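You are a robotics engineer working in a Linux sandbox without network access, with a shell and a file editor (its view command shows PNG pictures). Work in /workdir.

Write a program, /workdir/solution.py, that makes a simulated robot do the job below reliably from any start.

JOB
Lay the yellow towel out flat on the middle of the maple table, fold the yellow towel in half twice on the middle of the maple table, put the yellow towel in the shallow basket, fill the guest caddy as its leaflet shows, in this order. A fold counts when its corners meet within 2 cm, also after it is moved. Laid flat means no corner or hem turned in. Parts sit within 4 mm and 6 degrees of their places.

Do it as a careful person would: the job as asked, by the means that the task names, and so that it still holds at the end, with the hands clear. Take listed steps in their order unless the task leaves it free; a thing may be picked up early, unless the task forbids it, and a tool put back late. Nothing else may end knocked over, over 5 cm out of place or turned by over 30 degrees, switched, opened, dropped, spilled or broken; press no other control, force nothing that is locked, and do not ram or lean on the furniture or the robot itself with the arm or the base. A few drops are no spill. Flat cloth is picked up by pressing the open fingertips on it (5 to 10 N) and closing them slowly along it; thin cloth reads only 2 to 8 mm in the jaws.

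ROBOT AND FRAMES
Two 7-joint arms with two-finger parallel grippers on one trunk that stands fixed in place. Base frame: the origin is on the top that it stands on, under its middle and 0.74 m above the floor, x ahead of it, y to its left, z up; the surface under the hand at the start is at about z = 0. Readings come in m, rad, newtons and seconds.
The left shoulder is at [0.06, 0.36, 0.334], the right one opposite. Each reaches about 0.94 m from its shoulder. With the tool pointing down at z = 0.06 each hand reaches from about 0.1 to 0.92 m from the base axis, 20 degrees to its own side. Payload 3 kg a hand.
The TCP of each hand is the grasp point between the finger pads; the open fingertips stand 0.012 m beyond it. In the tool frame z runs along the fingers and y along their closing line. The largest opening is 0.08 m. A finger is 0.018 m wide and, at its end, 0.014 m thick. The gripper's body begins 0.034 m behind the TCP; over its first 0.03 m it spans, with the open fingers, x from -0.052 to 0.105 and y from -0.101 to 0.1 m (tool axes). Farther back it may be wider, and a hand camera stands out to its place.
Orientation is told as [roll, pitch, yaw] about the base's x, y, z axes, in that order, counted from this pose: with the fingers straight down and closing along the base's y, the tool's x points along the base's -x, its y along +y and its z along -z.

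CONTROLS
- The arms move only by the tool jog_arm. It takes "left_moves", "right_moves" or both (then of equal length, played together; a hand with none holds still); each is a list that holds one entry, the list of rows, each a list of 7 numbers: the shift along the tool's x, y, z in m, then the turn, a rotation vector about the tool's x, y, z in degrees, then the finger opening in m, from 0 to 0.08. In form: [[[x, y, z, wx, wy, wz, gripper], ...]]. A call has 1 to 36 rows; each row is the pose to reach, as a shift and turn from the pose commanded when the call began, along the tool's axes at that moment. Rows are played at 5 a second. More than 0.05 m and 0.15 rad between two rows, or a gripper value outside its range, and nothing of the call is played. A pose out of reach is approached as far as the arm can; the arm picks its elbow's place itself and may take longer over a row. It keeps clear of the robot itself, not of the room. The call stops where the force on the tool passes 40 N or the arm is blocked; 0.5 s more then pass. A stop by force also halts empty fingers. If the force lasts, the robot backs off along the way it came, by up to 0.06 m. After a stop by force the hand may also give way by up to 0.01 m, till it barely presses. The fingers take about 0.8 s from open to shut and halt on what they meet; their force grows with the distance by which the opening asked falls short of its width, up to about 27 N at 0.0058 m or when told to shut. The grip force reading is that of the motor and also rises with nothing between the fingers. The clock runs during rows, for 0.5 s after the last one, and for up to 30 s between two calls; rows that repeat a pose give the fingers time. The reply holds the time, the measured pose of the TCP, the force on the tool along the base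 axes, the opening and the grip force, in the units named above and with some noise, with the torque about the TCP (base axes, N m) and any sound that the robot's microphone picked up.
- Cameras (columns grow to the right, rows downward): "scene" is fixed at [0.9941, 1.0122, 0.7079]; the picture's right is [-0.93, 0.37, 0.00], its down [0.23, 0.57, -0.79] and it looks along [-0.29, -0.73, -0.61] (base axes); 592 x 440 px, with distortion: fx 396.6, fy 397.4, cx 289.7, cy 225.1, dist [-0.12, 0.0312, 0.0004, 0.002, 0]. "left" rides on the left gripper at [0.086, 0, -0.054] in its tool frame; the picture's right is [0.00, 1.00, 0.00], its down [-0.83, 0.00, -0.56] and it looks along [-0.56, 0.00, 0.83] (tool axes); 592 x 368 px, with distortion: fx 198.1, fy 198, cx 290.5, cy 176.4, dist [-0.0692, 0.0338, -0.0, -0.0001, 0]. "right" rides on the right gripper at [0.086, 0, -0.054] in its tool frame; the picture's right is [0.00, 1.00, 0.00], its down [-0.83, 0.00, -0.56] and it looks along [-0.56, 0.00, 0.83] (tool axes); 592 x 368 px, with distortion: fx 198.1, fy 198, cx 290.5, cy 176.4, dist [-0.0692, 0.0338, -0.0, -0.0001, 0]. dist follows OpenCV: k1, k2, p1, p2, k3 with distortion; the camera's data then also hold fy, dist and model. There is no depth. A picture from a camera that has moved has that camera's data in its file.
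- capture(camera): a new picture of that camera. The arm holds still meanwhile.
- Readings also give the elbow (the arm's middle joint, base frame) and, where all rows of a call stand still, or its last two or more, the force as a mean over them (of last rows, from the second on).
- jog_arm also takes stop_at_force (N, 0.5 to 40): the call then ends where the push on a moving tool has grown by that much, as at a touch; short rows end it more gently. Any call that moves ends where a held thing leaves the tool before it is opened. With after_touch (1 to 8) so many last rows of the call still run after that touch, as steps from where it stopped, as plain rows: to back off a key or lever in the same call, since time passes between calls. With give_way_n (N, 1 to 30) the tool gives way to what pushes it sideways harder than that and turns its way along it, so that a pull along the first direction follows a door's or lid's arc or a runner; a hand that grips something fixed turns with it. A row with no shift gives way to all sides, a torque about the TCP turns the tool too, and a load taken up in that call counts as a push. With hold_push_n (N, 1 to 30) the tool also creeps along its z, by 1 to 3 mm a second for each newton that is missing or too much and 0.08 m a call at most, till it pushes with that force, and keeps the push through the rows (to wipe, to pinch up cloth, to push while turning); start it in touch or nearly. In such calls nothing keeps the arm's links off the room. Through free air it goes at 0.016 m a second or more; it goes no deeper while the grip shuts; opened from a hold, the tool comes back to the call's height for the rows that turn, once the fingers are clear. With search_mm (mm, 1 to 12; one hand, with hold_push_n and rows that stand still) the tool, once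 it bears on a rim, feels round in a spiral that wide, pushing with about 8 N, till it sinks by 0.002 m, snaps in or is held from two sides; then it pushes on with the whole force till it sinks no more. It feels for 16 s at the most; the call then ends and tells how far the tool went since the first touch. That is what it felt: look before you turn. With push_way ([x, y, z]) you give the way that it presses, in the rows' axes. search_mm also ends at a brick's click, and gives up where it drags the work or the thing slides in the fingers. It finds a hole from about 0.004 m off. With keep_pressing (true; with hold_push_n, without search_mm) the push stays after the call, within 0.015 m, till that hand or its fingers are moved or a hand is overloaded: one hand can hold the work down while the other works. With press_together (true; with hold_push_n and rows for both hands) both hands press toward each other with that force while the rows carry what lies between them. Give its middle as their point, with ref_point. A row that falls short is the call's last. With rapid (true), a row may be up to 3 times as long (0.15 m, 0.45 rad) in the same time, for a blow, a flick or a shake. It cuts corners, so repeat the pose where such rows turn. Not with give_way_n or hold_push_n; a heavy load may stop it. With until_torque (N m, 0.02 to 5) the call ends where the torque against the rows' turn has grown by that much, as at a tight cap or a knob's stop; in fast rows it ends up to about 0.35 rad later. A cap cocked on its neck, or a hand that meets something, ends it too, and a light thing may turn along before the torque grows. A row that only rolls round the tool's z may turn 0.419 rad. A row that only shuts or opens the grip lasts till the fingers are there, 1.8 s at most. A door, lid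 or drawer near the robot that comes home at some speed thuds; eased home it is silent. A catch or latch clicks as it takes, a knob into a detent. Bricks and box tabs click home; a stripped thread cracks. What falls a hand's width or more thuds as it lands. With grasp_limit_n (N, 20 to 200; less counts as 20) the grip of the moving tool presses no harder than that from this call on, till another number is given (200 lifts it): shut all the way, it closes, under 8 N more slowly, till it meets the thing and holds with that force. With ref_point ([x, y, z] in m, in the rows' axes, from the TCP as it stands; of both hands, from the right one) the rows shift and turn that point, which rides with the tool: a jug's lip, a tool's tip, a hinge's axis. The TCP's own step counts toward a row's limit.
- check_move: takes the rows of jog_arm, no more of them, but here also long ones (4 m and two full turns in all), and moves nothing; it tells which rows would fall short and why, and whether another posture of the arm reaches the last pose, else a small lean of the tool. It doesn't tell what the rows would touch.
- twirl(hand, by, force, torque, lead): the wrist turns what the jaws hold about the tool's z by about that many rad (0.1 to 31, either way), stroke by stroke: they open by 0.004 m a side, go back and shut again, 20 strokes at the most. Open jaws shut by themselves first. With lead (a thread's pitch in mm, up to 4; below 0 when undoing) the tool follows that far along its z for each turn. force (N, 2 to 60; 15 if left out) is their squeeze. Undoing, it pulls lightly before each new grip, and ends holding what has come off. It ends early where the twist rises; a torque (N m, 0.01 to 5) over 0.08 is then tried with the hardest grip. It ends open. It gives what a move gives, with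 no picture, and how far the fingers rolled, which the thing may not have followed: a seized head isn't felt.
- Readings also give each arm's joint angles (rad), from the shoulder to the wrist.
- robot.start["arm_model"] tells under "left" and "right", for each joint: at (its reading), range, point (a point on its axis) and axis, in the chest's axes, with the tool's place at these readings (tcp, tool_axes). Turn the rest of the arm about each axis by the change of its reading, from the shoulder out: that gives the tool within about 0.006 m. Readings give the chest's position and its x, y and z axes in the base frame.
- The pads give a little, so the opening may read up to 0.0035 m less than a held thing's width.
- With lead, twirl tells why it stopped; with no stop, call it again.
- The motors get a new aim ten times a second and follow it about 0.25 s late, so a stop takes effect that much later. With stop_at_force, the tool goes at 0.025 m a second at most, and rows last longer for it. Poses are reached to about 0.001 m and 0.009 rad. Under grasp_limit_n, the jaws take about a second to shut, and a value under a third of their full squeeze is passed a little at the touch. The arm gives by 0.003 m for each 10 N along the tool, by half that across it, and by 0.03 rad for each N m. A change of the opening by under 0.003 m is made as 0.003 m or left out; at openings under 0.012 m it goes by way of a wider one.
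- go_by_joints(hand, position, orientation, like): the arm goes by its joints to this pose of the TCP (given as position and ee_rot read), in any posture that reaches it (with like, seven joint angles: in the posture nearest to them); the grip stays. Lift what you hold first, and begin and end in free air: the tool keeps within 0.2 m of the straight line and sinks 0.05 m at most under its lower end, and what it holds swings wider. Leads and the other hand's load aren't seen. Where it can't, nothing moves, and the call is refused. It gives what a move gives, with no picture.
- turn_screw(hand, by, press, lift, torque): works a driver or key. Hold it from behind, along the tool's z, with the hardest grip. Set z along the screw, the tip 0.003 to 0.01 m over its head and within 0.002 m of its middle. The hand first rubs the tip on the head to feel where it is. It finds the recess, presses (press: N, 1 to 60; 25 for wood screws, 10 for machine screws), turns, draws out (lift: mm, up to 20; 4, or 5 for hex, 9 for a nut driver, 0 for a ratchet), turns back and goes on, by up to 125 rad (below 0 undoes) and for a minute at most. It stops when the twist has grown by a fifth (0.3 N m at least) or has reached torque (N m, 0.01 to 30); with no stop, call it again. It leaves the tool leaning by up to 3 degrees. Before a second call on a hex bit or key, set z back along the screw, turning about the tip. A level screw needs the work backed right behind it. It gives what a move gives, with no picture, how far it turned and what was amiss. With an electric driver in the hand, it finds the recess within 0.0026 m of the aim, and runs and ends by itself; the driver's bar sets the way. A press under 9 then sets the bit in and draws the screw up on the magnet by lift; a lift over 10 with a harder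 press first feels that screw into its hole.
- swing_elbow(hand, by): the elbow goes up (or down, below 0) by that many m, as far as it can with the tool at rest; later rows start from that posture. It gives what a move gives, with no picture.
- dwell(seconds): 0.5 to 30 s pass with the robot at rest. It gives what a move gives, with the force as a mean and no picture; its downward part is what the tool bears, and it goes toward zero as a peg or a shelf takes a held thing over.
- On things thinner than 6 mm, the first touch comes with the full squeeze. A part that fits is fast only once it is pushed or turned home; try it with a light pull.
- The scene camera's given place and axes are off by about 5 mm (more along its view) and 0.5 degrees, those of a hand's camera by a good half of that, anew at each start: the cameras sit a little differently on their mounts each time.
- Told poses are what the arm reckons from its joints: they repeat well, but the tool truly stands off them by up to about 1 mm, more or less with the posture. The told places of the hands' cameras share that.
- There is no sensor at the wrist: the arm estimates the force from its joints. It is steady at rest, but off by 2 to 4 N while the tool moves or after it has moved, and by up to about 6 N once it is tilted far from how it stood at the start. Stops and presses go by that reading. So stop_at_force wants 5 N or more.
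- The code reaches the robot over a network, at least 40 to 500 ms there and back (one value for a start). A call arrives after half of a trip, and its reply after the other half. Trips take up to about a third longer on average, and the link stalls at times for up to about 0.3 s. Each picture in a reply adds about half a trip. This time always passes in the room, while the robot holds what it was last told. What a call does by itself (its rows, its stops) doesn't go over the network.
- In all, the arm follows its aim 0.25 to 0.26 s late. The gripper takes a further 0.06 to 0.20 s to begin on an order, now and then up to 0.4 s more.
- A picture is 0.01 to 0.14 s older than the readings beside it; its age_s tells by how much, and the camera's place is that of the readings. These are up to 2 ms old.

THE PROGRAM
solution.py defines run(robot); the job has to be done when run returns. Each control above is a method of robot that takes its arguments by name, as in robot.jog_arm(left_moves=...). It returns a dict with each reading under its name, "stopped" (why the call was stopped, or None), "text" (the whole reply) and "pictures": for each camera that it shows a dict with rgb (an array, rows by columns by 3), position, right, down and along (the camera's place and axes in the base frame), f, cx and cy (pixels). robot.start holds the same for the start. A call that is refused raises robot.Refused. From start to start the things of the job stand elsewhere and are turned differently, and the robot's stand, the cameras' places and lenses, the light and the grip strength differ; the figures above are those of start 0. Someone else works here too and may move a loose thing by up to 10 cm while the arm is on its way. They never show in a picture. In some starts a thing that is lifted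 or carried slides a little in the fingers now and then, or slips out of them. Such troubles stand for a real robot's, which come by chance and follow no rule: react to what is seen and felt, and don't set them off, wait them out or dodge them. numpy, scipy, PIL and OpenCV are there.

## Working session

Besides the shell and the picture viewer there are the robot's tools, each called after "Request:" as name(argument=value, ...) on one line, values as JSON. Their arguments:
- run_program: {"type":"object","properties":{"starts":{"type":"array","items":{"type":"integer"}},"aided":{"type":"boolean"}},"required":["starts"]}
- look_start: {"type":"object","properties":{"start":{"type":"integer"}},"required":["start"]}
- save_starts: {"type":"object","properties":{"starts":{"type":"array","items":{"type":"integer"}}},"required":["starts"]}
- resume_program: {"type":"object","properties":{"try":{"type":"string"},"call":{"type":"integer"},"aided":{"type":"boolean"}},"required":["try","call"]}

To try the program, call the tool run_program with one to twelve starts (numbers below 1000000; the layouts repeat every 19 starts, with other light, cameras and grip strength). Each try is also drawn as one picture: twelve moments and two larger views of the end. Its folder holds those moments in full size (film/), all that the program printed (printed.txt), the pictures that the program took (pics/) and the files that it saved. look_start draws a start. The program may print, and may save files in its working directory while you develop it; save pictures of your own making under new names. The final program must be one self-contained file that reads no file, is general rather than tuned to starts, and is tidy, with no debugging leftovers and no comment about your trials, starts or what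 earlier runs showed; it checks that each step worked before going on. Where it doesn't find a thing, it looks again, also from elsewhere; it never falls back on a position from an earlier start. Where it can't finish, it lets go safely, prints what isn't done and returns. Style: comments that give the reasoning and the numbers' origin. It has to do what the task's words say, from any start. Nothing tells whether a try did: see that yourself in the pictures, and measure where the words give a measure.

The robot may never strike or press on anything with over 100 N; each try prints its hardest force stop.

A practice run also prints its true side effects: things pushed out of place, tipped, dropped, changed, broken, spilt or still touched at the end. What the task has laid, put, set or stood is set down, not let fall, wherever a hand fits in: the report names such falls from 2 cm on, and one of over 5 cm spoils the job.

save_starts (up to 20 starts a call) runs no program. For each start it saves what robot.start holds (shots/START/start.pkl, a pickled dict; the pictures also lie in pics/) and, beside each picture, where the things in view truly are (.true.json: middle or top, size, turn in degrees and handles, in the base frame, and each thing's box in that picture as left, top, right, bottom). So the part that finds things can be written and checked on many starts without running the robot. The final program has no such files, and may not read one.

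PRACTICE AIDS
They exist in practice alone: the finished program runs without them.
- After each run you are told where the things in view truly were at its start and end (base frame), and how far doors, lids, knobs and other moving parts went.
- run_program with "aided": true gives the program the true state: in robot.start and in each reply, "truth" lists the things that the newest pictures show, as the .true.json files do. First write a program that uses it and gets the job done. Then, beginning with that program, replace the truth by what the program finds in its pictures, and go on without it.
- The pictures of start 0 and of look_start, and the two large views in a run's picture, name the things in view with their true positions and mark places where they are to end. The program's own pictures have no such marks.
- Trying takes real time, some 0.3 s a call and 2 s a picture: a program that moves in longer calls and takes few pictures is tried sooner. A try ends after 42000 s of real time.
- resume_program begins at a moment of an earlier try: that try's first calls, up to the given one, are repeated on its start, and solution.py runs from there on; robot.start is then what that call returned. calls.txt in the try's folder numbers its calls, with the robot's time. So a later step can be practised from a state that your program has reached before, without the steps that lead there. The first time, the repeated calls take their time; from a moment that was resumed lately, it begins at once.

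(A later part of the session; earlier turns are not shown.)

```bash
cd /workdir && cat src/1_core.py src/3_common.py dev/dbg.py dev/m_nocaddy.py
```

```text
"""Lay the towel flat, fold it twice, put it in the basket, fill the guest caddy.

Lengths are in m and angles in degrees, in the base frame: x points to the table's front
edge, y to the robot's left.  Sizes of things are known; every place comes from pictures.
"""
from collections import namedtuple
from contextlib import suppress
from itertools import product

import cv2
import numpy as np
from scipy import ndimage, optimize
from scipy.spatial.transform import Rotation

HANDS = LEFT, RIGHT = "left", "right"
UP = np.array([0.0, 0.0, 1.0])
TOOL_DOWN = np.diag([-1.0, 1.0, -1.0])  # the tool's axes at roll = pitch = yaw = 0
LENS = np.array([0.086, 0.0, -0.054])  # the hand camera in the tool frame
WIDE = 0.08  # the largest opening


class Trouble(Exception):
    """A step did not work; the caller looks again and retries."""


class Refusal(Trouble):
    """The robot turned a call down, and nothing has moved."""


# A picture that makes no sense may also end in an empty choice or a fit that fails.
MISHAPS = Trouble, ValueError, IndexError, cv2.error


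# ------------------------------------------------------------------------------ geometry

def unit(v):
    return np.asarray(v, float) / max(np.linalg.norm(v), 1e-9)


def way(angle):
    """The level unit vector with this bearing."""
    return np.array([np.cos(np.radians(angle)), np.sin(np.radians(angle))])


def bearing(v):
    return np.degrees(np.arctan2(v[1], v[0]))


def nearest(angle, to, period=360):
    """The equivalent of an angle that lies closest to another."""
    return (angle - to + period / 2) % period - period / 2 + to


def spin(angle):
    """Rotation in the plane; points given as rows go into a thing's frame by p @ spin."""
    return np.column_stack([way(angle), way(angle + 90)])


def about(axis, angle):
    return Rotation.from_euler(axis, angle, degrees=True).as_matrix()


def pointing(yaw, tilt=0.0, roll=0.0):
    """Tool axes: fingers down, swung by tilt towards the camera's side and by roll along
    the closing line, then turned about the vertical.  At yaw 0 the camera is on the
    robot's side."""
    return about("z", yaw) @ about("x", roll) @ about("y", tilt) @ TOOL_DOWN


def at(xy, z):
    """Points of the plane, raised to a height."""
    xy = np.asarray(xy, float)[..., :2]
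    return np.concatenate([xy, np.full(xy.shape[:-1] + (1,), float(z))], axis=-1)


def circle(count):
    return way(np.arange(count) * 360 / count).T


def beyond_box(points, half):
    """Signed distance of points from a box of these half sizes round the origin."""
    over = np.abs(points) - half
    return np.linalg.norm(np.maximum(over, 0), axis=-1) + np.minimum(over.max(axis=-1), 0)


class Box(namedtuple("Box", "middle angle half")):
    """A rectangle on the table; angle is the bearing of its first axis."""

    def place(self, local):
        return self.middle + np.asarray(local) @ spin(self.angle).T

    def corners(self):
        return self.place(np.array([[1, 1], [-1, 1], [-1, -1], [1, -1]]) * self.half)

    def outline(self):
        corners = self.corners()
        return np.linspace(corners, np.roll(corners, 1, axis=0), 16).reshape(-1, 2)

    def gap(self, points):
        return beyond_box((points - self.middle) @ spin(self.angle), self.half)


# ------------------------------------------------------------------------------ the robot

Pose = namedtuple("Pose", "point axes grip", defaults=(None, None))  # None keeps the last


class Arm:
    """One arm's kinematics, from the model that the robot tells."""

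    def __init__(self, model, chest):
        self.rest = np.array(model["at"])
        self.low, self.high = np.array(model["range"]).T
        self.points = np.array(model["point"]) + chest
        self.axes = np.array([unit(a) for a in model["axis"]])
        self.tcp = np.array(model["tcp"]) + chest
        self.tool = np.array(model["tool_axes"]).T
        self.shoulder = self.points[0]

    def forward(self, joints):
        turn, shift, points, axes = np.eye(3), np.zeros(3), [], []
        steps = Rotation.from_rotvec(self.axes * (joints - self.rest)[:, None]).as_matrix()
        for step, point, axis in zip(steps, self.points, self.axes):
            points.append(turn @ point + shift)
            axes.append(turn @ axis)
            shift = shift + turn @ (point - step @ point)
            turn = turn @ step
        return turn @ self.tcp + shift, turn @ self.tool, np.array(points), np.array(axes)

    def posture(self, point, axes):
        """Joints for a pose with the elbow on top (third joint at 0), or None."""
        aim = bearing(point - self.shoulder)
        twist = (bearing(axes[:, 1]) - 90 - aim) * np.sign(self.axes[6, 2])
        twist = np.radians(nearest(twist, np.degrees(self.low[6] + self.high[6]) / 2))
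        joints = np.array([np.radians(aim) * np.sign(self.axes[0, 2]), 0.3, 0, 1.9, 0, 1, twist])
        free = [0, 1, 3, 4, 5, 6]
        for _ in range(40):
            joints = np.clip(joints, self.low + 0.05, self.high - 0.05)
            tcp, tool, points, spindles = self.forward(joints)
            miss = np.r_[point - tcp, 0.3 * Rotation.from_matrix(axes @ tool.T).as_rotvec()]
            if np.linalg.norm(miss) < 5e-4:
                return joints
            rates = np.r_[np.cross(spindles, tcp - points).T, 0.3 * spindles.T][:, free]
            step = np.linalg.solve(rates.T @ rates + 1e-4 * np.eye(6), rates.T @ miss)
            joints[free] += np.clip(step, -0.4, 0.4)
        return None

    def stretch(self, point, axes):
        """Distance from shoulder to wrist; the straight arm has 0.719, the folded one 0.23.
        The wrist lies 0.207 behind the TCP and 0.088 off the tool's axis."""
        back = point - 0.207 * axes[:, 2] - self.shoulder
        along = back @ axes[:, 2]
        return np.hypot(along, np.linalg.norm(back - along * axes[:, 2]) - 0.088)

    def leaned(self, point, axes):
        """The axes, with the fingers swung away from the shoulder if the reach needs it."""
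        hinge = unit(np.cross(point - self.shoulder, UP))
        for angle in np.radians(np.arange(0, 46, 2)):
            swung = Rotation.from_rotvec(hinge * angle).as_matrix() @ axes
            if self.stretch(point, swung) < 0.69:
                break
        return swung


class Robot:
    """The controls, spoken to in poses of the base frame."""

    def __init__(self, link):
        self.link, self.now = link, link.start
        chest = np.array(self.now["chest position"])
        self.arm = {h: Arm(self.now["arm_model"][h], chest) for h in HANDS}
        self.grip = {h: self.width(h) if self.width(h) > 0.015 else 0.0 for h in HANDS}
        self.mount = {h: np.zeros(6) for h in HANDS}  # each camera's error on its mount

    def point(self, hand):
        return np.array(self.now[hand + "_position"])

    def axes(self, hand):
        return Rotation.from_euler("xyz", self.now[hand + "_ee_rot"]).as_matrix() @ TOOL_DOWN

    def yaw(self, hand):
        return nearest(bearing(self.axes(hand)[:, 1]) - 90, self.mid_yaw(hand, self.point(hand)))

    def width(self, hand):
        return self.now[hand + "_grip_width"]

    def reach(self, hand, point, yaw, grip=None, roll=0.0):
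        """A pose that points down as steeply as the reach allows."""
        point = np.array(point, float)
        return Pose(point, self.arm[hand].leaned(point, pointing(yaw, 0, roll)), grip)

    def look(self, hand):
        reply = self.link.capture(camera=hand)
        return Picture(reply["pictures"][hand], self.mount[hand])

    def call(self, control, **arguments):
        try:
            self.now = getattr(self.link, control)(**arguments)
        except self.link.Refused as refusal:
            raise Refusal(f"{control} was refused: {refusal}") from None
        return self.now["stopped"]

    def play(self, paths, **options):
        """Plays poses row by row and returns why the call stopped, if it did.  A call
        without options is meant to arrive, so there a stop is trouble."""
        for first in range(0, len(next(iter(paths.values()))), 36):
            part = {h: path[first:first + 36] for h, path in paths.items()}
            rows = {}
            for hand, poses in part.items():
                origin, back = self.point(hand), self.axes(hand).T
                rows[hand + "_moves"] = [[np.r_[
                    back @ (p.point - origin),
                    Rotation.from_matrix(back @ p.axes).as_rotvec(degrees=True),
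                    np.clip(p.grip, 0, WIDE)].tolist() for p in poses]]
                self.grip[hand] = poses[-1].grip
            stopped = self.call("jog_arm", **rows, **options)
            short = max(np.linalg.norm(self.point(h) - p[-1].point) for h, p in part.items())
            if not options and (stopped or short > 0.015):
                note('SHORT',stopped,*[np.r_[self.point(h),p[-1].point] for h,p in part.items()],*[np.array(self.now[h+'_joint angles']) for h in part])  #DBG
                raise Trouble(stopped or f"a hand fell {short * 1000:.0f} mm short")
            if stopped:
                return stopped
        return None

    def move(self, ways, step=0.045, rest=0, **options):
        """Takes the hands through their waypoints together, by at most step and 0.14 rad
        a row (0.4 rad when only rolling), and then stands still for rest rows."""
        paths = {h: [Pose(self.point(h), self.axes(h), self.grip[h])] for h in ways}
        for goals in zip(*ways.values()):
            legs, count = {}, 1
            for hand, goal in zip(ways, goals):
                old = paths[hand][-1]
                new = Pose(*(o if g is None else np.asarray(g, float) for o, g in zip(old, goal)))
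                turn = Rotation.from_matrix(old.axes.T @ new.axes).as_rotvec()
                shift = np.linalg.norm(new.point - old.point)
                rolls = shift < 1e-6 and np.linalg.norm(turn[:2]) < 1e-6
                count = max(count, shift / step, np.linalg.norm(turn) / (0.4 if rolls else 0.14))
                legs[hand] = old, new, turn
            for t in np.linspace(0, 1, int(np.ceil(count)) + 1)[1:]:
                for hand, (old, new, turn) in legs.items():
                    paths[hand].append(Pose(old.point + t * (new.point - old.point),
                                            old.axes @ Rotation.from_rotvec(t * turn).as_matrix(),
                                            old.grip + t * (new.grip - old.grip)))
        return self.play({h: p[1:] + p[-1:] * rest for h, p in paths.items()}, **options)

    def go(self, hand, *poses, **options):
        return self.move({hand: poses}, **options)

    def by_joints(self, hand, pose):
        """Goes to a pose in the posture with the elbow on top."""
        joints = self.arm[hand].posture(pose.point, pose.axes)
        if joints is None:
            raise Trouble(f"the {hand} hand cannot reach {np.round(pose.point, 2)}")
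        angles = Rotation.from_matrix(pose.axes @ TOOL_DOWN).as_euler("xyz")
        stopped = self.call("go_by_joints", hand=hand, position=pose.point.tolist(),
                            orientation=angles.tolist(), like=joints.tolist())
        if stopped:
            raise Trouble(stopped)

    def travel(self, goals):
        """A move through free air.  Rows turn the short way round, so a long turn of the
        wrist starts with a plain roll.  They also let the elbow wander, so an arm whose
        elbow has sunk goes by its joints."""
        for hand, goal in goals.items():
            now, then = self.now[hand + "_joint angles"], self.arm[hand].posture(goal.point, goal.axes)
            if then is None:  # the rows may still get there, with the elbow to one side
                continue
            roll = np.degrees(then[6] - now[6]) * (1 if hand == RIGHT else -1)
            if abs(now[2]) > 0.7 and self.point(hand)[2] > 0.2 and goal.point[2] > 0.2:
                with suppress(Refusal):  # where it finds no way, the rows may
                    self.by_joints(hand, goal)
                    continue
            if abs(roll) > 75:
                self.go(hand, *(Pose(None, self.axes(hand) @ about("z", roll * k)) for k in (0.4, 0.8)))
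        self.move({hand: [goal] for hand, goal in goals.items()})

    def mid_yaw(self, hand, xy):
        """The middle of the wrist's range of 328 degrees: 45 inwards of the arm's bearing."""
        return bearing(xy[:2] - self.arm[hand].shoulder[:2]) + (45 if hand == RIGHT else -45)

    def yaws(self, hand, xy):
        return 10 * (round(self.mid_yaw(hand, xy) / 10) + np.arange(-14, 15))


def overhead(xy, height, yaw=0.0, tilt=15.0, grip=WIDE):
    """The pose that puts a hand's camera at this place."""
    axes = pointing(yaw, tilt)
    return Pose(at(xy, height) - axes @ LENS, axes, grip)


# ------------------------------------------------------------------------------ looking round

def other(hand):
    return LEFT if hand == RIGHT else RIGHT


def parked(hand):
    """A pose on the hand's own side, above everything and out of the other's way."""
    return Pose(np.array([0.42, 0.52 if hand == LEFT else -0.52, 0.33]), pointing(0))


def hand_underside(opening):
    """Points of the faces of the hand that come down on things, in the tool frame."""
    jaw = opening / 2
    faces = [(-0.02, 0.02, 0, 0.102, 0.034), (-0.03, 0.03, 0, 0.102, 0.08),  # body
             (-0.053, -0.03, 0, 0.018, 0.043), (0.075, 0.11, 0, 0.02, 0.048),  # plug, camera
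             (0.03, 0.075, 0, 0.02, 0.062),  # the camera's stalk
             (-0.01, 0.01, jaw, jaw + 0.014, -0.012), (-0.01, 0.01, jaw, jaw + 0.026, 0.012)]
    half = np.array([(x, y, -height) for x0, x1, y0, y1, height in faces
                     for x in np.linspace(x0, x1, 4) for y in np.linspace(y0, y1, 2 + int((y1 - y0) / 0.01))])
    return np.vstack([half, half * [1, -1, 1]])


def search(robot, hand, finder, name, xy, height, tilt=15):
    """Looks for a thing from above a place, and then from places round it."""
    for shift, yaw in ((0, 0), 0), ((0.05, -0.13), 20), ((0.05, 0.13), -20), ((-0.08, 0), 0):
        robot.travel({hand: overhead(np.add(xy, shift), height, yaw, tilt, None)})
        found = finder(robot.look(hand))
        if found is not None:
            return found
    raise Trouble(f"the {name} is not to be seen")


def retreat(robot):
    """Takes both hands straight up and then to their own sides."""
    for hand in HANDS:
        robot.go(hand, Pose(at(robot.point(hand), max(robot.point(hand)[2], 0.22))))
    for hand in sorted(HANDS, key=lambda h: np.linalg.norm(robot.point(h) - parked(h).point)):
        robot.travel({hand: parked(hand)})


def tell(trouble):
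    print(f"Trouble: {trouble}.")
    note(f"Trouble: {trouble}.", '' if isinstance(trouble, Trouble) else __import__('traceback').format_exc())  #DBG


def persist(step, recover, tries=3):
    """Runs a step until it works, making the robot safe after each failure."""
    for left in reversed(range(tries)):
        try:
            return step()
        except MISHAPS as trouble:
            tell(trouble)
            recover()
            if not left:
                raise


# ---- debugging helpers (development builds only)
import time as _time
_T0=_time.time()
np.set_printoptions(precision=3, suppress=True, linewidth=200)
def _f(a):
    if isinstance(a,float): return '%.4g'%a
    if isinstance(a,np.ndarray): return str(a.round(1 if np.abs(a).max()>2 else 3).tolist()).replace(' ','')
    return str(a)
_LOG=[]
def note(*a):
    with open('log.txt','a') as f: f.write(' '.join(map(_f,a))+'\n')
def say(*a):
    note(*a); print(*map(_f,a),flush=True)
_N={'shampoo':'mini shampoo','body wash':'mini body wash','lotion':'mini lotion','candle':'votive candle','dish':'round guest dish','soap':'round guest soap','cup':'guest cup'}
def things(robot,cam='scene'):
    if 'truth' not in robot.link.start: return {}
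    t=robot.link.capture(camera=cam)['truth']; t=t['things'] if isinstance(t,dict) else t
    return {x['name']:x for x in t}
def truth(robot,part,tag):
    for h in HANDS:
        if robot.point(h)[2]<0.2:
            t=things(robot,h).get(_N[part.name])
            if t: note('  T',tag,'t=%.0f'%robot.now['time'],(np.array(t['centre'])-robot.point(h))*1000,t['centre'],t['foot_top_z'],t['tilt'])
def true_y(link):
    t=link.start['truth']; t=t['things'] if isinstance(t,dict) else t
    return [x for x in t if x['name']=='middle of the maple table'][0]['top'][1]
def report(robot,tag,outline=None):
    t=None
    if 'truth' in robot.link.start: t=things(robot,'scene').get('yellow towel') or things(robot,LEFT).get('yellow towel')
    extra=''
    if outline is not None:
        b,fl=fit_cloth(outline); extra='a%.2f %.0fx%.0f@%.0f,%.0f,%.0f f%.0f'%(share_open(outline),*(b.half*2000),*(b.middle*1000),b.angle,fl*1000)
    note(tag,'t=%.0f/%.0f'%(robot.now['time'],_time.time()-_T0),extra,*( [str((np.array(t['own_corners'])*1000).round().astype(int).tolist()).replace(' ',''),t['lies_open'],_gap(t)] if t else []))
def _gap(t):
    C=np.array(t['own_corners'])*1000; c=C[:,:2]; d=np.linalg.norm(c[:,None]-c,axis=-1)
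    if d.max()<90:
        return 'GAP4 %.0f'%d.max()
    pairs=min(((0,1),(2,3)),((0,3),(1,2)),key=lambda p:max(d[p[0]],d[p[1]]))
    if max(d[p] for p in pairs)<70:
        return 'GAP2 '+' '.join(str((C[max(p,key=lambda i:C[i,2])]-C[min(p,key=lambda i:C[i,2])])[:2].round().astype(int).tolist()).replace(' ','') for p in pairs)
    return ''
Robot.force=lambda self,hand: np.array(self.now[hand+"_contact_force"])
class _TimeUp(Exception): pass
_call=Robot.call
def _capped(self,control,**k):
    if self.now['time']>_CAP and 'truth' in self.link.start: raise _TimeUp
    return _call(self,control,**k)
Robot.call=_capped; _CAP=900; _run=run
def run(link):
    try: _run(link)
    except _TimeUp: say('TIME UP')

def stack(towel,tag,lead):
    robot=towel.robot
    if 'truth' not in robot.link.start: return note('S',tag,robot.width(LEFT)*1e3)
    t=things(robot,'scene').get('yellow towel') or things(robot,LEFT).get('yellow towel')
    if not t: return
    C=np.array(t['own_corners'])*1000
    if tag=='start' and getattr(towel,'order',None) is None:
        o=np.argsort(C[:,2]); t_,h=o[3],o[2]
        if (t_-h)%2==0: h=o[1]
        towel.order=[(h+2)%4,(t_+2)%4,h,t_]
    C=C[towel.order]; m=C[1:3,:2].mean(0); v=-way(lead); u=way(lead+90); u=u*np.sign(u@way(towel.ends)); I=lambda a:' '.join('%3d'%round(x) for x in a)
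    p=(robot.point(LEFT) if tag=='pat  ' else (robot.point(LEFT)+robot.point(RIGHT))/2)*1000; towel.gap=np.linalg.norm(C[:,None,:2]-C[:,:2],axis=-1).max()
    note('S %s out %s | along %s | z %s | gap %.0f | in %s tcp %.1f w %.1f %.1f open %.2f t=%.0f'%(tag,I((C[:,:2]-m)@v),I((C[:,:2]-m)@u),I(C[:,2]),towel.gap,I([(m-p[:2])@u,(m-p[:2])@v]),p[2],robot.width(LEFT)*1e3,robot.width(RIGHT)*1e3,t['lies_open'],robot.now['time']))
_CAP=720
Filling.run=lambda self:None
Room.return_caddy=lambda self:None
```

```bash
cd /workdir && cat src/2_vision.py
```

```text
# ------------------------------------------------------------------------------ pictures

CLEAR_ROWS = 226  # below this row a hand's camera sees its own fingers


class Picture:
    """A hand camera's picture, with its pose corrected by the measured mounting error."""

    def __init__(self, data, mount):
        self.data, self.rgb = data, data["rgb"]
        told = np.column_stack([data["right"], data["down"], data["along"]])
        self.eye = np.array(data["position"]) + told @ mount[:3]
        self.axes = told @ Rotation.from_rotvec(mount[3:]).as_matrix()
        self.matrix = np.array([[data["f"], 0, data["cx"]], [0, data["fy"], data["cy"]], [0, 0, 1]])
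        self.smooth = self.tint = None

    def project(self, points):
        local = (points - self.eye) @ self.axes
        x, y = (local[..., i] / np.maximum(local[..., 2], 1e-3) for i in (0, 1))
        k1, k2, p1, p2, k3 = self.data["dist"]
        r2 = np.minimum(x * x + y * y, 6.0)
        k = 1 + r2 * (k1 + r2 * (k2 + r2 * k3))
        bent = np.stack([x * k + 2 * p1 * x * y + p2 * (r2 + 2 * x * x),
                         y * k + 2 * p2 * x * y + p1 * (r2 + 2 * y * y)], axis=-1)
        return bent * self.matrix.diagonal()[:2] + self.matrix[:2, 2]

    def rays(self, pixels):
        flat = cv2.undistortPointsIter(np.reshape(pixels, (-1, 1, 2)).astype(float), self.matrix,
                                       np.array(self.data["dist"], float), None, None, (3, 30, 1e-6))
        return at(flat[:, 0], 1) @ self.axes.T

    def on_plane(self, pixels, z):
        rays = self.rays(pixels)
        return self.eye[:2] + rays[:, :2] * (z - self.eye[2]) / np.minimum(rays[:, 2:], -0.1)

    def clear(self, pixels):
        return ((pixels > 2) & (pixels < [self.rgb.shape[1] - 3, CLEAR_ROWS])).all(axis=-1)

    def read(self, image, points):
        """The image's values at a 2D array of points, and which of them are in view."""
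        pixels = self.project(points).astype(np.float32)
        values = cv2.remap(image, pixels[..., 0], pixels[..., 1], cv2.INTER_LINEAR,
                           borderMode=cv2.BORDER_REPLICATE)
        return values, self.clear(pixels)

    def colours(self):
        if self.smooth is None:
            self.smooth = cv2.GaussianBlur(self.rgb.astype(np.float32), (0, 0), 0.7)
        return self.smooth

    def tints(self):
        """log(R/G), log(B/G) and log G, less those of the maple table.  This takes out
        the exposure and the colour cast, and most of the shadows."""
        if self.tint is None:
            red, green, blue = cv2.split(np.log(self.colours() + 8))
            tint = cv2.merge([red - green, blue - green, green])
            some = tint[:CLEAR_ROWS:3, ::3].reshape(-1, 3)
            wood = some[(np.abs(some[:, :2] - [0.37, -0.42]) < 0.22).all(axis=1)]
            self.tint = tint - np.float32(np.median(wood, 0) if len(wood) > 200 else [0.33, -0.41, 4.5])
        return self.tint


# Colours as ranges of the first two tints.
HUES = {"green": ((-3.0, -0.5), (-1.5, 0.15)), "orange": ((0.22, 0.9), (-1.5, -0.05)),
        "pink": ((0.05, 0.5), (0.28, 0.65)), "purple": ((-0.1, 0.6), (0.7, 3.0)),
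        "blue": ((-3.0, -0.48), (0.38, 3.0)), "white": ((-0.42, -0.13), (0.1, 0.5))}


def hue(picture, name):
    (a0, a1), (b0, b1) = HUES[name]
    return np.float32(cv2.inRange(picture.tints(), (a0, b0, -9), (a1, b1, 9)) > 0)


class Sheet:
    """A map of the table round a point; rows run along x and columns along y."""

    def __init__(self, middle, half, cell):
        self.cell = cell
        self.xy = middle[:2] + self.offsets(*half)

    def offsets(self, half_x, half_y):
        x, y = (np.arange(-round(h / self.cell), round(h / self.cell) + 1) for h in (half_x, half_y))
        return np.stack(np.meshgrid(x, y, indexing="ij"), axis=-1) * self.cell

    def draw(self, picture, image, z):
        values, seen = picture.read(image, at(self.xy, z))
        return values * seen.reshape(seen.shape + (1,) * (values.ndim - 2))

    def peak(self, scores):
        cell = np.unravel_index(np.argmax(scores), scores.shape)
        return float(scores[cell]), self.xy[cell]

    def find_box(self, half, angles, score):
        """The best pose of a rectangular thing.  score gets the map's offsets in the
        thing's frame, to build its stencils from, and returns a map of merits."""
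        offsets = self.offsets(*[np.hypot(*half) + 0.025] * 2)

        def best(trials):
            return max(((*self.peak(score(offsets @ spin(a))), a) for a in trials), key=lambda t: t[0])
        merit, middle, angle = best(best(angles)[2] + np.arange(-4, 5))
        return merit, Box(middle, float(angle), np.array(half))


def mean_under(values, stencil):
    """For every cell, the mean of a map under a stencil that is centred there."""
    weights = np.float32(stencil) / max(np.count_nonzero(stencil), 1)
    return cv2.filter2D(np.float32(values), -1, weights, borderType=cv2.BORDER_CONSTANT)


def band(distance, low, high):
    return (distance > low) & (distance <= high)


def find_front_edge(picture):
    """x of the table's front edge: the line along y across which the brightness jumps at
    most places."""
    sheet = Sheet(np.array([0.75, picture.eye[1]]), (0.15, 0.35), 0.002)
    light, seen = picture.read(picture.tints(), at(sheet.xy, 0))
    jump = np.abs(ndimage.gaussian_filter1d(light, 1.2, axis=0, order=1)).sum(axis=-1) * seen
    return float(sheet.xy[np.argmax(np.percentile(jump, 35, axis=1)), 0, 0])


BASKET_HALF, BASKET_FLOOR, BASKET_RIM = (0.153, 0.118), 0.008, 0.046


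def find_basket(picture):
    """Wicker is the only thing here with a strong fine pattern in the colours of wood.  Its
    braided rim, 13 mm wide, looks like the table, but the walls within it are dark."""
    tints = picture.tints()
    light = np.ascontiguousarray(tints[..., 2])
    wood = (np.abs(tints[..., 0]) < 0.2) & (tints[..., 1] < 0.15)
    rough = np.minimum(np.abs(light - cv2.medianBlur(light, 5)) / 0.05, 1) * wood
    dark = np.clip(cv2.GaussianBlur(light, (0, 0), 5) - light, -0.2, 0.2) / 0.2 * wood
    sheet = Sheet(picture.eye + [0.03, 0, 0], (0.33, 0.35), 0.003)
    rough, dark = (sheet.draw(picture, np.float32(image), BASKET_RIM - 0.004) for image in (rough, dark))

    def score(local):
        gap = beyond_box(local, BASKET_HALF) + 0.013
        return (mean_under(rough, band(gap, -0.025, 0)) - mean_under(rough, band(gap, 0.01, 0.03))
                + mean_under(dark, band(gap, -0.01, 0)) - mean_under(dark, band(gap, 0, 0.01)))
    merit, basket = sheet.find_box(BASKET_HALF, range(-45, 135, 6), score)
    note('basket merit %.2f' % merit, basket.middle, basket.angle)  #DBG
    return basket if merit > 1.05 else None  # a basket in full view has 1.3 or more


def find_tray(picture):
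    """The grey tray with what stands on it: a rectangle that is not the colour of wood."""
    tints, half = picture.tints(), (0.11, 0.075)
    sheet = Sheet(picture.eye, (0.25, 0.35), 0.004)
    grey = sheet.draw(picture, np.float32((tints[..., 1] > 0.15) & (tints[..., 2] < 0.1)), 0.012)
    grey -= sheet.draw(picture, np.float32(tints[..., 1] > 0.8), 0.012)

    def score(local):
        gap = beyond_box(local, half)
        return mean_under(grey, gap < 0) - mean_under(np.abs(grey), band(gap, 0.004, 0.024))
    merit, tray = sheet.find_box(half, range(0, 180, 6), score)
    note('tray merit %.2f' % merit)  #DBG
    return tray if merit > 0.25 else None


def find_tub(picture):
    """Points of the blue tub that stands beyond the basket."""
    sheet = Sheet(picture.eye + [0, 0.25, 0], (0.4, 0.3), 0.008)
    blue = ndimage.binary_opening(sheet.draw(picture, hue(picture, "blue"), 0.03) > 0.5, iterations=2)
    return sheet.xy[blue & ~ndimage.binary_erosion(blue)]


# ------------------------------------------------------------------------------ round things

RED, GREEN, BLUE = range(3)
# A level circle, this high over a thing's foot.  Each of its edges has a radius and is
# brighter outside (+1) or inside (-1) in the channel that shows it best.
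Rim = namedtuple("Rim", "height channel edges")
# hold is the TCP's height over the foot: enough for the fingertips to stay above the seat.
Part = namedtuple("Part", "name hue radius height hold seat rim")
CAP = Rim(0.078, BLUE, ((0.01, -1),))
# In the order of the leaflet, each with the seat that it shows, in the caddy's frame.
PARTS = (
    Part("shampoo", "green", 0.015, 0.078, 0.052, (-0.076, 0.033, 0.005), CAP),
    Part("body wash", "orange", 0.015, 0.078, 0.052, (-0.030, 0.033, 0.005), CAP),
    Part("lotion", "pink", 0.015, 0.078, 0.052, (0.016, 0.033, 0.005), CAP),
    Part("candle", "purple", 0.021, 0.043, 0.037, (0.069, 0.032, 0.005),
         Rim(0.0428, GREEN, ((0.0184, -1),))),
    Part("dish", "blue", 0.028, 0.022, 0.026, (-0.048, -0.026, 0.005),
         Rim(0.0207, BLUE, ((0.0247, 1), (0.028, -1)))),
    Part("soap", "white", 0.0205, 0.022, 0.0235, (-0.048, -0.026, 0.019),
         Rim(0.0205, RED, ((0.0201, -1),))),
    Part("cup", "white", 0.025, 0.070, 0.052, (0.036, -0.028, 0.005),
         Rim(0.0707, BLUE, ((0.0218, 1),))))
CANDLE, DISH, SOAP, CUP = PARTS[3:]
RECESSED = tuple(part for part in PARTS if part is not SOAP)  # the soap's seat is the dish
CADDY_HALF, CADDY_TOP, TRAY_FLOOR = (0.1, 0.062), 0.015, 0.004
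PLAY = 0.0008  # a recess is this much wider in radius than its part
SPOKES = 48


def rim_pixels(picture, middle, radius, sign, reach, channel):
    """Where a level circle's edge crosses each of its spokes, searched within reach."""
    steps = np.arange(-reach, reach, 0.0001)
    points = at(middle[:2] + circle(SPOKES)[:, None] * (radius + steps)[:, None], middle[2])
    colours, seen = picture.read(picture.colours(), points)
    slope = sign * ndimage.gaussian_filter1d(colours[..., channel], 4, axis=1, order=1)
    crests = (slope == ndimage.maximum_filter1d(slope, 7, axis=1)) & seen
    crests[:, :2] = crests[:, -2:] = False
    merit = slope * crests * (1 - 0.5 * (steps / reach) ** 2)
    good = merit.max(axis=1) > 0.12  # grey levels in 0.1 mm; grain stays below this
    return picture.project(points[np.arange(SPOKES), merit.argmax(axis=1)][good])


def robust_fit(misses, start, scale):
    return optimize.least_squares(misses, start, loss="cauchy", f_scale=scale, x_scale=0.001).x


def fit_rim(pictures, foot, rim):
    """The foot under a rim, refined, and the share of spokes that agree with it.  From one
    picture the height stays as given, from several it is measured."""
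    middle, free = foot + UP * rim.height, 3 if len(pictures) > 1 else 2
    for reach in (0.004, 0.0025, 0.0015):
        found = [(p, radius, rim_pixels(p, middle, radius, sign, reach, rim.channel))
                 for p in pictures for radius, sign in rim.edges]
        found = [f for f in found if len(f[2]) > 8]
        if len({id(f[0]) for f in found}) < free - 1:
            return foot, 0.0

        def misses(guess):
            x, y, z = *guess, *middle[free:]
            return np.concatenate([np.linalg.norm(p.on_plane(pixels, z) - [x, y], axis=1) - radius
                                   for p, radius, pixels in found])
        middle[:free] = robust_fit(misses, middle[:free], reach / 5)
    agree = np.count_nonzero(np.abs(misses(middle[:free])) < 0.0006)
    return middle - UP * rim.height, agree / (SPOKES * len(pictures) * len(rim.edges))


def fit_caddy(pictures, caddy, parts, mount=None):
    """The caddy's pose from the rims of these parts' recesses, the share of spokes that
    agree, and the camera's mounting error, which is solved for if a start for it is given."""
    state = np.r_[caddy.middle, np.radians(caddy.angle), () if mount is None else mount]

    def unpack(state):
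        views = pictures if mount is None else [Picture(p.data, state[3:]) for p in pictures]
        return Box(state[:2], np.degrees(state[2]), caddy.half), views
    for reach in (0.008, 0.004, 0.002):
        box, views = unpack(state)
        found = [np.vstack([np.column_stack([pixels, np.tile([*part.seat[:2], part.radius + PLAY], (len(pixels), 1))])
                            for part in parts for pixels in
                            [rim_pixels(view, at(box.place(part.seat[:2]), CADDY_TOP), part.radius + PLAY, 1, reach, RED)]])
                 for view in views]
        if min(map(len, found)) < 12:
            return caddy, 0.0, mount

        def misses(state):
            box, views = unpack(state)
            return np.concatenate([
                np.linalg.norm(v.on_plane(f[:, :2], CADDY_TOP) - box.place(f[:, 2:4]), axis=1) - f[:, 4]
                for v, f in zip(views, found)] + [0.05 * state[3:]])
        state = robust_fit(misses, state, reach / 6)
    share = np.count_nonzero(np.abs(misses(state)) < 0.0007) / SPOKES / len(parts) / len(pictures)
    return unpack(state)[0], share, state[3:]


def find_caddy(picture, empty, angles=range(-180, 180, 6)):
    """The caddy by its bamboo, which is lighter and yellower than the table, and by the dark
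    rims and coloured floors of the recesses that are still empty."""
    sheet = Sheet(picture.eye + [0.1, 0, 0], (0.22, 0.3), 0.003)
    tints = sheet.draw(picture, picture.tints(), CADDY_TOP)
    bamboo = np.clip(-tints[..., 1] * 5, -1, 1) * (np.abs(tints[..., 1]) < 0.4)
    light = np.clip(tints[..., 2] - cv2.GaussianBlur(tints[..., 2], (0, 0), 4), -0.2, 0.2) / 0.2
    floors = {part: sheet.draw(picture, hue(picture, part.hue), 0.009) for part in empty if part.rim is CAP}

    def score(local):
        gap = beyond_box(local, CADDY_HALF)
        rims = {p: np.linalg.norm(local - p.seat[:2], axis=-1) - p.radius - PLAY for p in RECESSED}
        merit = (mean_under(bamboo, (gap < 0) & (np.min(list(rims.values()), axis=0) > 0))
                 - mean_under(bamboo, band(gap, 0, 0.02))) / 2
        if empty:
            rim = np.min([rims[p] for p in empty], axis=0)
            merit += mean_under(light, band(rim, 0, 0.005)) - mean_under(light, band(rim, -0.005, 0))
        return merit + sum(mean_under(floor, rims[p] < -0.003) for p, floor in floors.items()) / 3
    merit, caddy = sheet.find_box(CADDY_HALF, angles, score)
    note('caddy merit %.2f' % merit)  #DBG
    return caddy if merit > 0.3 else None


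def find_part(pictures, part, around, span, foot=TRAY_FLOOR):
    """Where a part's foot stands, or None.  All pictures must show a circle of its size at
    its height, and its colour on the body below."""
    sheet, rim = Sheet(around, (span, span), 0.002), part.rim
    offsets = sheet.offsets(0.044, 0.044)
    radii = np.linalg.norm(offsets, axis=-1)
    rounds, tinted = [], []
    for picture in pictures:
        light = sheet.draw(picture, np.log(picture.colours()[..., rim.channel] + 20), foot + rim.height)
        slopes = [ndimage.gaussian_filter1d(light, 0.7, axis=axis, order=1) for axis in (0, 1)]
        strength = np.hypot(*slopes) + 0.03
        ring = sum(sign * (np.abs(radii - r) < 0.0015) / r for r, sign in rim.edges)[..., None] * offsets
        rounds.append(sum(mean_under(slopes[i] / strength, ring[..., i]) for i in (0, 1)))
        body = sheet.draw(picture, hue(picture, part.hue), foot + 0.68 * part.height)
        tinted.append(mean_under(body, radii < part.radius + 0.002))
    enough = 0.08 if part is CANDLE else 0.25  # from above, a candle shows little of its glass
    colour = np.minimum(np.mean(tinted, 0) / enough, 1)
    merit, xy = sheet.peak((np.mean(rounds, 0) + np.min(rounds, 0)) / 2 * colour * (colour > 0.5))
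    place, share = fit_rim(pictures, at(xy, foot), rim)
    note(part.name, 'merit %.2f share %.2f foot %.4f' % (merit, share, place[2]))  #DBG
    sure = share > (0.45 if part is DISH else 0.65)  # of the dish's two edges, one is faint
    return place if sure and merit > 0.15 and abs(place[2] - foot) < 0.008 else None


def find_fallen(pictures, part, around, span):
    """The merit and the box of a bottle or the cup lying on its side.  A bottle's box points
    from its coloured foot to its white cap; from above, the cup's ends look alike."""
    sheet, half = Sheet(around, (span, span), 0.002), (part.height / 2, part.radius)

    def seen(name):  # the tray has the hue of white, but is darker than the table
        return np.min([sheet.draw(p, hue(p, name) * (p.tints()[..., 2] > (0 if name == "white" else -9)), part.radius)
                       for p in pictures], axis=0)
    own, white = seen(part.hue), seen("white")

    def score(local):
        gap, low = beyond_box(local, half), local[..., 0] < 0.022 - half[0]
        return (mean_under(own, (gap < 0) & low) * mean_under(white, (gap < 0) & ~low)
                - mean_under(np.maximum(own, white), band(gap, 0.002, 0.012)))
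    return sheet.find_box(half, range(0, 360, 9), score)


def end_contrast(picture, lying):
    """How unevenly the rear end of the lying cup is lit: its mouth more so than its base."""
    disc = np.linspace(0.2, 0.75, 5)[:, None, None] * CUP.radius * circle(16)
    points = at(lying.place([-lying.half[0], 0]) + disc[..., :1] * way(lying.angle + 90), CUP.radius)
    return picture.read(picture.tints(), points + disc[..., 1:] * UP)[0][..., 2].std()


# ------------------------------------------------------------------------------ cloth

TOWEL_HALF = np.array([0.208, 0.136])
LAYER = 0.0065  # what each layer of the towel adds to the height
STEP = 0.002  # between the points of an outline


def yellowness(picture):
    """About 0 on wood, 0.65 on the towel and 0.35 in its deepest shadows."""
    tints = picture.tints()
    return -(tints[..., 0] + tints[..., 1]) * (tints[..., 0] > -0.45)


def towel_mask(picture):
    yellow = yellowness(picture)
    patches, count = ndimage.label(yellow > 0.31)
    sizes = np.bincount(patches[yellow > 0.48], minlength=count + 1)
    return ndimage.binary_fill_holes(patches == sizes.argmax()) if sizes.max() > 150 else None


def find_outline(picture, z=0.005):
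    """The towel's outline on a level plane, as points in counter-clockwise order."""
    mask = towel_mask(picture)
    if mask is None:
        return None
    fine = cv2.resize(cv2.GaussianBlur(np.float32(mask), (0, 0), 0.7), None, fx=3, fy=3) > 0.5
    contour = max(cv2.findContours(np.uint8(fine), cv2.RETR_EXTERNAL, cv2.CHAIN_APPROX_NONE)[0], key=len)
    points = ndimage.gaussian_filter1d(picture.on_plane((contour[:, 0] - 1) / 3, z), 2, axis=0, mode="wrap")
    points = np.vstack([points, points[0]])[::1 if cv2.contourArea(np.float32(points), True) > 0 else -1]
    run = np.r_[0, np.cumsum(np.linalg.norm(np.diff(points, axis=0), axis=1))]
    return np.column_stack([np.interp(np.arange(0, run[-1], STEP), run, c) for c in points.T])


def share_open(outline):
    """How much of the towel's area the outline encloses."""
    return cv2.contourArea(np.float32(outline)) / (4 * TOWEL_HALF.prod())


def depth_in(outline, points):
    contour = np.float32(outline * 1000)
    return np.array([cv2.pointPolygonTest(contour, tuple(p * 1000), True) for p in points]) / 1000


# sides: the directions in which the outline leaves the point, forwards and backwards.
# flaw is 0 for a right angle between straight sides and below 1 for a likely true corner.
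Tip = namedtuple("Tip", "xy sides flaw")


def find_tips(outline):
    def opening(steps):
        back, ahead = (np.roll(outline, s, axis=0) - outline for s in (steps, -steps))
        return (bearing(back.T) - bearing(ahead.T)) % 360
    angles, tips = (opening(6) + opening(12)) / 2, []
    for i in np.flatnonzero((angles == ndimage.minimum_filter1d(angles, 15, mode="wrap")) & (angles < 140)):
        legs = [outline[(i + s * np.arange(3, 21)) % len(outline)] for s in (1, -1)]
        sides = [unit(leg[-4:].mean(axis=0) - leg[:4].mean(axis=0)) for leg in legs]
        bend = max(np.abs((leg - leg.mean(axis=0)) @ [-s[1], s[0]]).max() for leg, s in zip(legs, sides))
        tips.append(Tip(outline[i], sides, abs(np.degrees(np.arccos(sides[0] @ sides[1])) - 88) / 30 + bend / 0.005))
    return tips


def trace_hem(picture, tip, side):
    """Follows the hem that leaves a corner, along the outline and on over other cloth, where
    it throws a thin shadow.  Returns its points and how clear it is, from 0 to 1."""
    along, across = tip.sides[side], way(bearing(tip.sides[side]) + (-90 if side else 90))
    s, t = np.arange(0, 0.44, 0.004), np.arange(-0.15, 0.15, 0.001)
    points = tip.xy + s[:, None, None] * along + t[:, None] * across
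    cloth = picture.read(np.float32(towel_mask(picture)), at(points, LAYER))[0]
    light = ndimage.gaussian_filter1d(picture.read(picture.tints(), at(points, LAYER))[0][..., 2], 1, axis=0)

    def beside(values, steps):
        return np.roll(values, -steps, axis=-1)
    shadow = (np.minimum(beside(light, 4), beside(light, -5)) - light) * beside(cloth, 4)
    signs = np.maximum(beside(cloth, 3) - beside(cloth, -3), np.clip(shadow / 0.06, 0, 1))
    total, moves = [-np.abs(t) * 1000], []
    for row in signs[1:]:
        options = np.array([beside(total[-1], k) - 0.1 * k * k for k in range(-2, 3)])
        moves.append(options.argmax(axis=0) - 2)
        total.append(options.max(axis=0) + row - 0.4)
    end, lane = np.unravel_index(np.argmax(total), signs.shape)
    lanes = [lane]
    for move in moves[:end][::-1]:
        lanes.insert(0, (lanes[0] + move[lanes[0]]) % len(t))
    return points[np.arange(end + 1), lanes], signs[np.arange(end + 1), lanes].mean()


def fit_cloth(outline):
    """The rectangle that fits an outline, with its long side first, and the largest distance
    of the outline from it or of its corners from the outline."""
    middle, size, angle = cv2.minAreaRect(np.float32(outline))
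    if size[0] < size[1]:
        size, angle = size[::-1], angle + 90

    start = np.r_[middle, np.radians(angle), np.divide(size, 2)]

    def unpack(state):
        return Box(state[:2], nearest(np.degrees(state[2]), 90, 180), state[3:])
    box = unpack(robust_fit(lambda state: np.r_[unpack(state).gap(outline), 0.1 * (state - start)], start, 0.003))
    return box, max(np.abs(box.gap(outline)).max(), -depth_in(outline, box.corners()).min())


def ledge(pictures, box, outward, z):
    """How far lower layers stick out from under the top one, next to the ends of the folded
    towel's side that faces this way.  The top one's edge is a sharp step into shade."""
    outward, widths = nearest(box.angle + 90, outward, 180), [0.0]
    for picture, end in product(pictures, (-1, 1)):
        s, t = end * (box.half[0] - np.linspace(0.02, 0.04, 10)), box.half[1] + np.arange(-0.09, 0.05, 0.001)
        points = at(box.middle + s[:, None, None] * way(outward + 90) + t[:, None] * way(outward), z)
        rims = picture.read(np.float32(towel_mask(picture)), points)[0].sum(axis=1).round().astype(int)
        light = picture.read(picture.tints(), points)[0][..., 2]
        inwards = np.take_along_axis(light, np.clip(rims[:, None] - np.arange(60), 0, len(t) - 1), 1).mean(axis=0)
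        rise = ndimage.gaussian_filter1d(inwards, 1.2, order=1)
        rise -= ndimage.median_filter(rise, 15)
        steps = np.flatnonzero((rise == ndimage.maximum_filter1d(rise, 5)) & (rise > 0.0105))  # folds stay below this
        widths += list(steps * 0.001 - 0.002)  # the outline's blur adds 2 mm
    return max(widths)
```

```bash
cd /workdir && cat src/4_room.py; ls runs | tail -14
```

```text
# ------------------------------------------------------------------------------ making room

# A wall that the fingers straddle to slide a thing: its middle and the hand's yaw in the
# thing's frame, the TCP's height, the wall's thickness and the jaws' opening.
Handle = namedtuple("Handle", "xy yaw z thickness opening")
BASKET_HANDLES = [Handle(np.array([x, y]), 0, 0.038, 0.013, 0.04)
                  for x in (0, -0.05, 0.05) for y in (-0.1115, 0.1115)]
CADDY_HANDLE = Handle(np.array([-0.0045, -0.027]), 90, 0.02, 0.029, 0.046)  # between dish and cup


def between(start, goal, bulge=(0, 0, 0)):
    """A smooth way from one pose of a thing to another; halfway it is off by bulge."""
    t = np.linspace(0, 1, 17)[:, None]
    ends = [np.r_[box.middle, box.angle] for box in (start, goal)]
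    states = ends[0] + t * (ends[1] - ends[0]) + 4 * t * (1 - t) * np.array(bulge)
    return [Box(state[:2], state[2], start.half) for state in states]


def stands_at(box, goal):
    return np.linalg.norm(box.middle - goal.middle) < 0.02 and abs(nearest(box.angle - goal.angle, 0)) < 7


class Room:
    """Where things stand.  The gap between basket and caddy is narrower than the towel is
    long, so the basket is slid back for a while, and the caddy aside if need be."""

    def __init__(self, robot):
        self.robot = robot
        self.homes = {}  # where things stood before the robot first moved them
        robot.travel({RIGHT: parked(RIGHT)})
        heap = search(robot, LEFT, find_outline, "towel", (0.48, 0.2), 0.45)
        self.y_mid = (heap[:, 1].min() + heap[:, 1].max()) / 2 - 0.01  # it was dropped in the middle
        self.basket = self.see_basket((0.51, self.y_mid + 0.26))
        self.edge = find_front_edge(robot.look(LEFT)) + 0.004  # the bevel makes it read short
        robot.travel({LEFT: overhead((0.43, self.y_mid + 0.42), 0.42, 0, 24)})
        base = robot.arm[LEFT].shoulder[:2] + 0.09 * circle(24)
        self.fixed = np.vstack([find_tub(robot.look(LEFT)), base])
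        self.tray = search(robot, RIGHT, find_tray, "tray", (0.48, self.y_mid - 0.32), 0.42)
        self.caddy = self.see_caddy()
        note('room', self.y_mid, self.edge, self.basket[:2], self.tray[:2], self.caddy[:2], self.fixed[:-24].min(0), self.fixed[:-24].max(0))  #DBG

    def see_basket(self, xy):
        return search(self.robot, LEFT, find_basket, "basket", (max(xy[0] - 0.03, 0.36), xy[1]), 0.45, 22 if xy[0] < 0.4 else 15)

    def see_caddy(self):
        return search(self.robot, RIGHT, lambda picture: find_caddy(picture, RECESSED), "caddy",
                      (0.5, self.y_mid - 0.32), 0.42)

    def parking_places(self):
        """The basket's poses across the table, turned either way, as far back as there is room."""
        boxes = [Box(np.array([x, self.y_mid + dy]), 90.0, self.basket.half)
                 for x in np.arange(0.221, 0.4, 0.005) for dy in np.arange(0.34, 0.19, -0.02)]
        box = next((box for box in boxes if box.gap(self.fixed).min() > 0.012), None)
        if box is None:
            raise Trouble("there is no place for the basket to wait")
        return [box._replace(angle=nearest(90, self.basket.angle + turn, 180)) for turn in (-45, 45)]

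    def plan(self, goals, cloth):
        """The way and the handle that keep basket and fingers clearest of fixed things and,
        counting less, of the cloth.  Close to its base the arm would fold up."""
        shoulder, options = self.robot.arm[LEFT].shoulder[:2], []
        bulges = product(np.arange(-0.09, 0.1, 0.03), np.arange(-0.06, 0.07, 0.03), range(-40, 41, 20))
        for goal, bulge in product(goals, bulges):
            path = between(self.basket, goal, bulge)
            hard, soft = (np.minimum([box.gap(points).min() for box in path], 0.015) for points in (self.fixed, cloth))
            merit = 3 * hard.min() + hard.mean() + soft.mean() - np.abs(bulge) @ [0.01, 0.01, 2e-5]
            options.append((merit, path))
        choices = []
        for (merit, path), handle in product(sorted(options, key=lambda o: -o[0])[:120], BASKET_HANDLES):
            spots = np.array([box.place(handle.xy) for box in path])
            outer = [box.place(handle.xy * [1, 1.25]) for box in (path[0], path[-1])]
            finger = min(np.linalg.norm(np.vstack([self.fixed, cloth]) - spot, axis=1).min() for spot in outer)
            folded = max(0.34 - np.linalg.norm(spots - shoulder, axis=1).min(), 0)
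            choices.append((merit + min(finger, 0.03) - folded - 0.05 * abs(handle.xy[0]), path, handle))
        return max(choices, key=lambda c: c[0])[1:]

    def slide(self, name, path, handle):
        """The left hand slides a thing along the table, so that it cannot fall.  Returns the
        pose of the path to which it got."""
        robot, half = self.robot, path[len(path) // 2]
        yaw = nearest(half.angle + handle.yaw, robot.mid_yaw(LEFT, half.place(handle.xy)), 180) - half.angle
        poses = [Pose(at(box.place(handle.xy), handle.z), pointing(box.angle + yaw)) for box in path]
        robot.travel({RIGHT: parked(RIGHT)})
        robot.travel({LEFT: Pose(at(poses[0].point, 0.16), poses[0].axes, handle.opening)})
        try:
            robot.go(LEFT, Pose(poses[0].point + UP * 0.03), step=0.03)
            if robot.go(LEFT, poses[0], step=0.005, stop_at_force=10):
                raise Trouble(f"a finger landed on the {name}")
            robot.go(LEFT, Pose(None, None, 0.0), rest=3)
            note('slide grip', robot.width(LEFT), robot.force(LEFT))  #DBG
            if abs(robot.width(LEFT) - handle.thickness) > 0.007:
                raise Trouble(f"the fingers missed the wall of the {name}")
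            self.homes.setdefault(name, path[0])
            robot.go(LEFT, *poses[1:], step=0.025)
        except Trouble as trouble:
            tell(trouble)
        robot.go(LEFT, Pose(None, None, handle.opening), rest=2)
        robot.go(LEFT, Pose(at(robot.point(LEFT), 0.16)))
        return min(path, key=lambda box: np.linalg.norm(box.place(handle.xy) - robot.point(LEFT)[:2]))

    def find_basket_again(self):
        """Both ends of the basket look alike, so its angle is carried on from look to look."""
        seen = self.see_basket(self.basket.middle)
        self.basket = seen._replace(angle=nearest(seen.angle, self.basket.angle, 180))
        return self.basket

    def shift_basket(self, goals, cloth):
        """Looks and slides until the basket stands at one of these poses."""
        for _ in range(5):
            self.find_basket_again()
            note('basket now', self.basket[:2], goals[0][:2], self.robot.now['time'])  #DBG
            if any(stands_at(self.basket, goal) for goal in goals):
                return
            self.basket = self.slide("basket", *self.plan(goals, cloth))
        raise Trouble("the basket cannot be slid to its place")

    def shift_caddy(self, choose_goal):
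        """Likewise for the caddy, whose goal may depend on where it is found."""
        for _ in range(5):
            self.robot.travel({LEFT: parked(LEFT)})
            self.caddy = self.see_caddy()
            goal = choose_goal(self.caddy)
            note('caddy now', self.caddy[:2], goal[:2])  #DBG
            if stands_at(self.caddy, goal):
                return
            goal = goal._replace(angle=nearest(goal.angle, self.caddy.angle))
            self.slide("caddy", between(self.caddy, goal)[::4], CADDY_HANDLE)
        raise Trouble("the caddy cannot be slid to its place")

    def clear(self):
        """Makes room for the towel.  The right hand works no farther left than y = 0.16,
        so the caddy has to end well short of that."""
        def out_of_the_way(caddy):
            reach = caddy.corners()[:, 1].max()
            return caddy._replace(middle=caddy.middle - [0, reach - 0.05]) if reach > 0.085 else caddy
        heap = search(self.robot, LEFT, find_outline, "towel", (0.52, self.y_mid), 0.4)
        self.shift_basket(self.parking_places(), heap[::5])
        if not stands_at(self.caddy, out_of_the_way(self.caddy)):
            self.shift_caddy(out_of_the_way)

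    def offer_basket(self, towel):
        """Slides the basket to where both hands reach it, just behind the folded towel.  Set
        askew, it is nearer to the right arm and less close under the left one.  It keeps as
        far from the leaflet, which the right wrist has to pass, as that arm's reach allows."""
        angle, spare = 65, np.interp(self.y_mid, [0.18, 0.33], [0.06, 0])
        leaflet = np.array([self.tray.corners()[:, 0].min(), self.y_mid])  # its left front corner at the most
        local = [leaflet @ way(angle) + BASKET_HALF[0] + spare,
                 (towel.corners() @ way(angle + 90)).max() + BASKET_HALF[1] + 0.02]
        goal = Box(spin(angle) @ local, nearest(angle, self.basket.angle, 180), self.basket.half)
        self.shift_basket([goal], towel.outline())

    def return_basket(self):
        if "basket" in self.homes:
            self.shift_basket([self.homes["basket"]], self.fixed)

    def return_caddy(self):
        if "caddy" in self.homes:
            self.shift_caddy(lambda _: self.homes["caddy"])

    def clearance(self, points):
        """How far these points stay from the table, the basket, the caddy, the tray and the
        bottles in its back row."""
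        back = self.tray.middle - 0.039 * way(nearest(self.tray.angle + 90, 0, 180))
        things = ((self.basket, BASKET_RIM), (self.caddy, CADDY_TOP), (self.tray, 0.026),
                  (Box(back, self.tray.angle, np.array([0.095, 0.017])), 0.084))
        return min(np.maximum(box.gap(points[:, :2]), points[:, 2] - top).min() for box, top in things)
072_start910
072_start911
073_start1001
073_start1002
073_start1003
073_start1005
073_start1006
073_start1007
073_start1008
073_start1009
073_start1011
073_start1012
073_start1013
073_start1018
```

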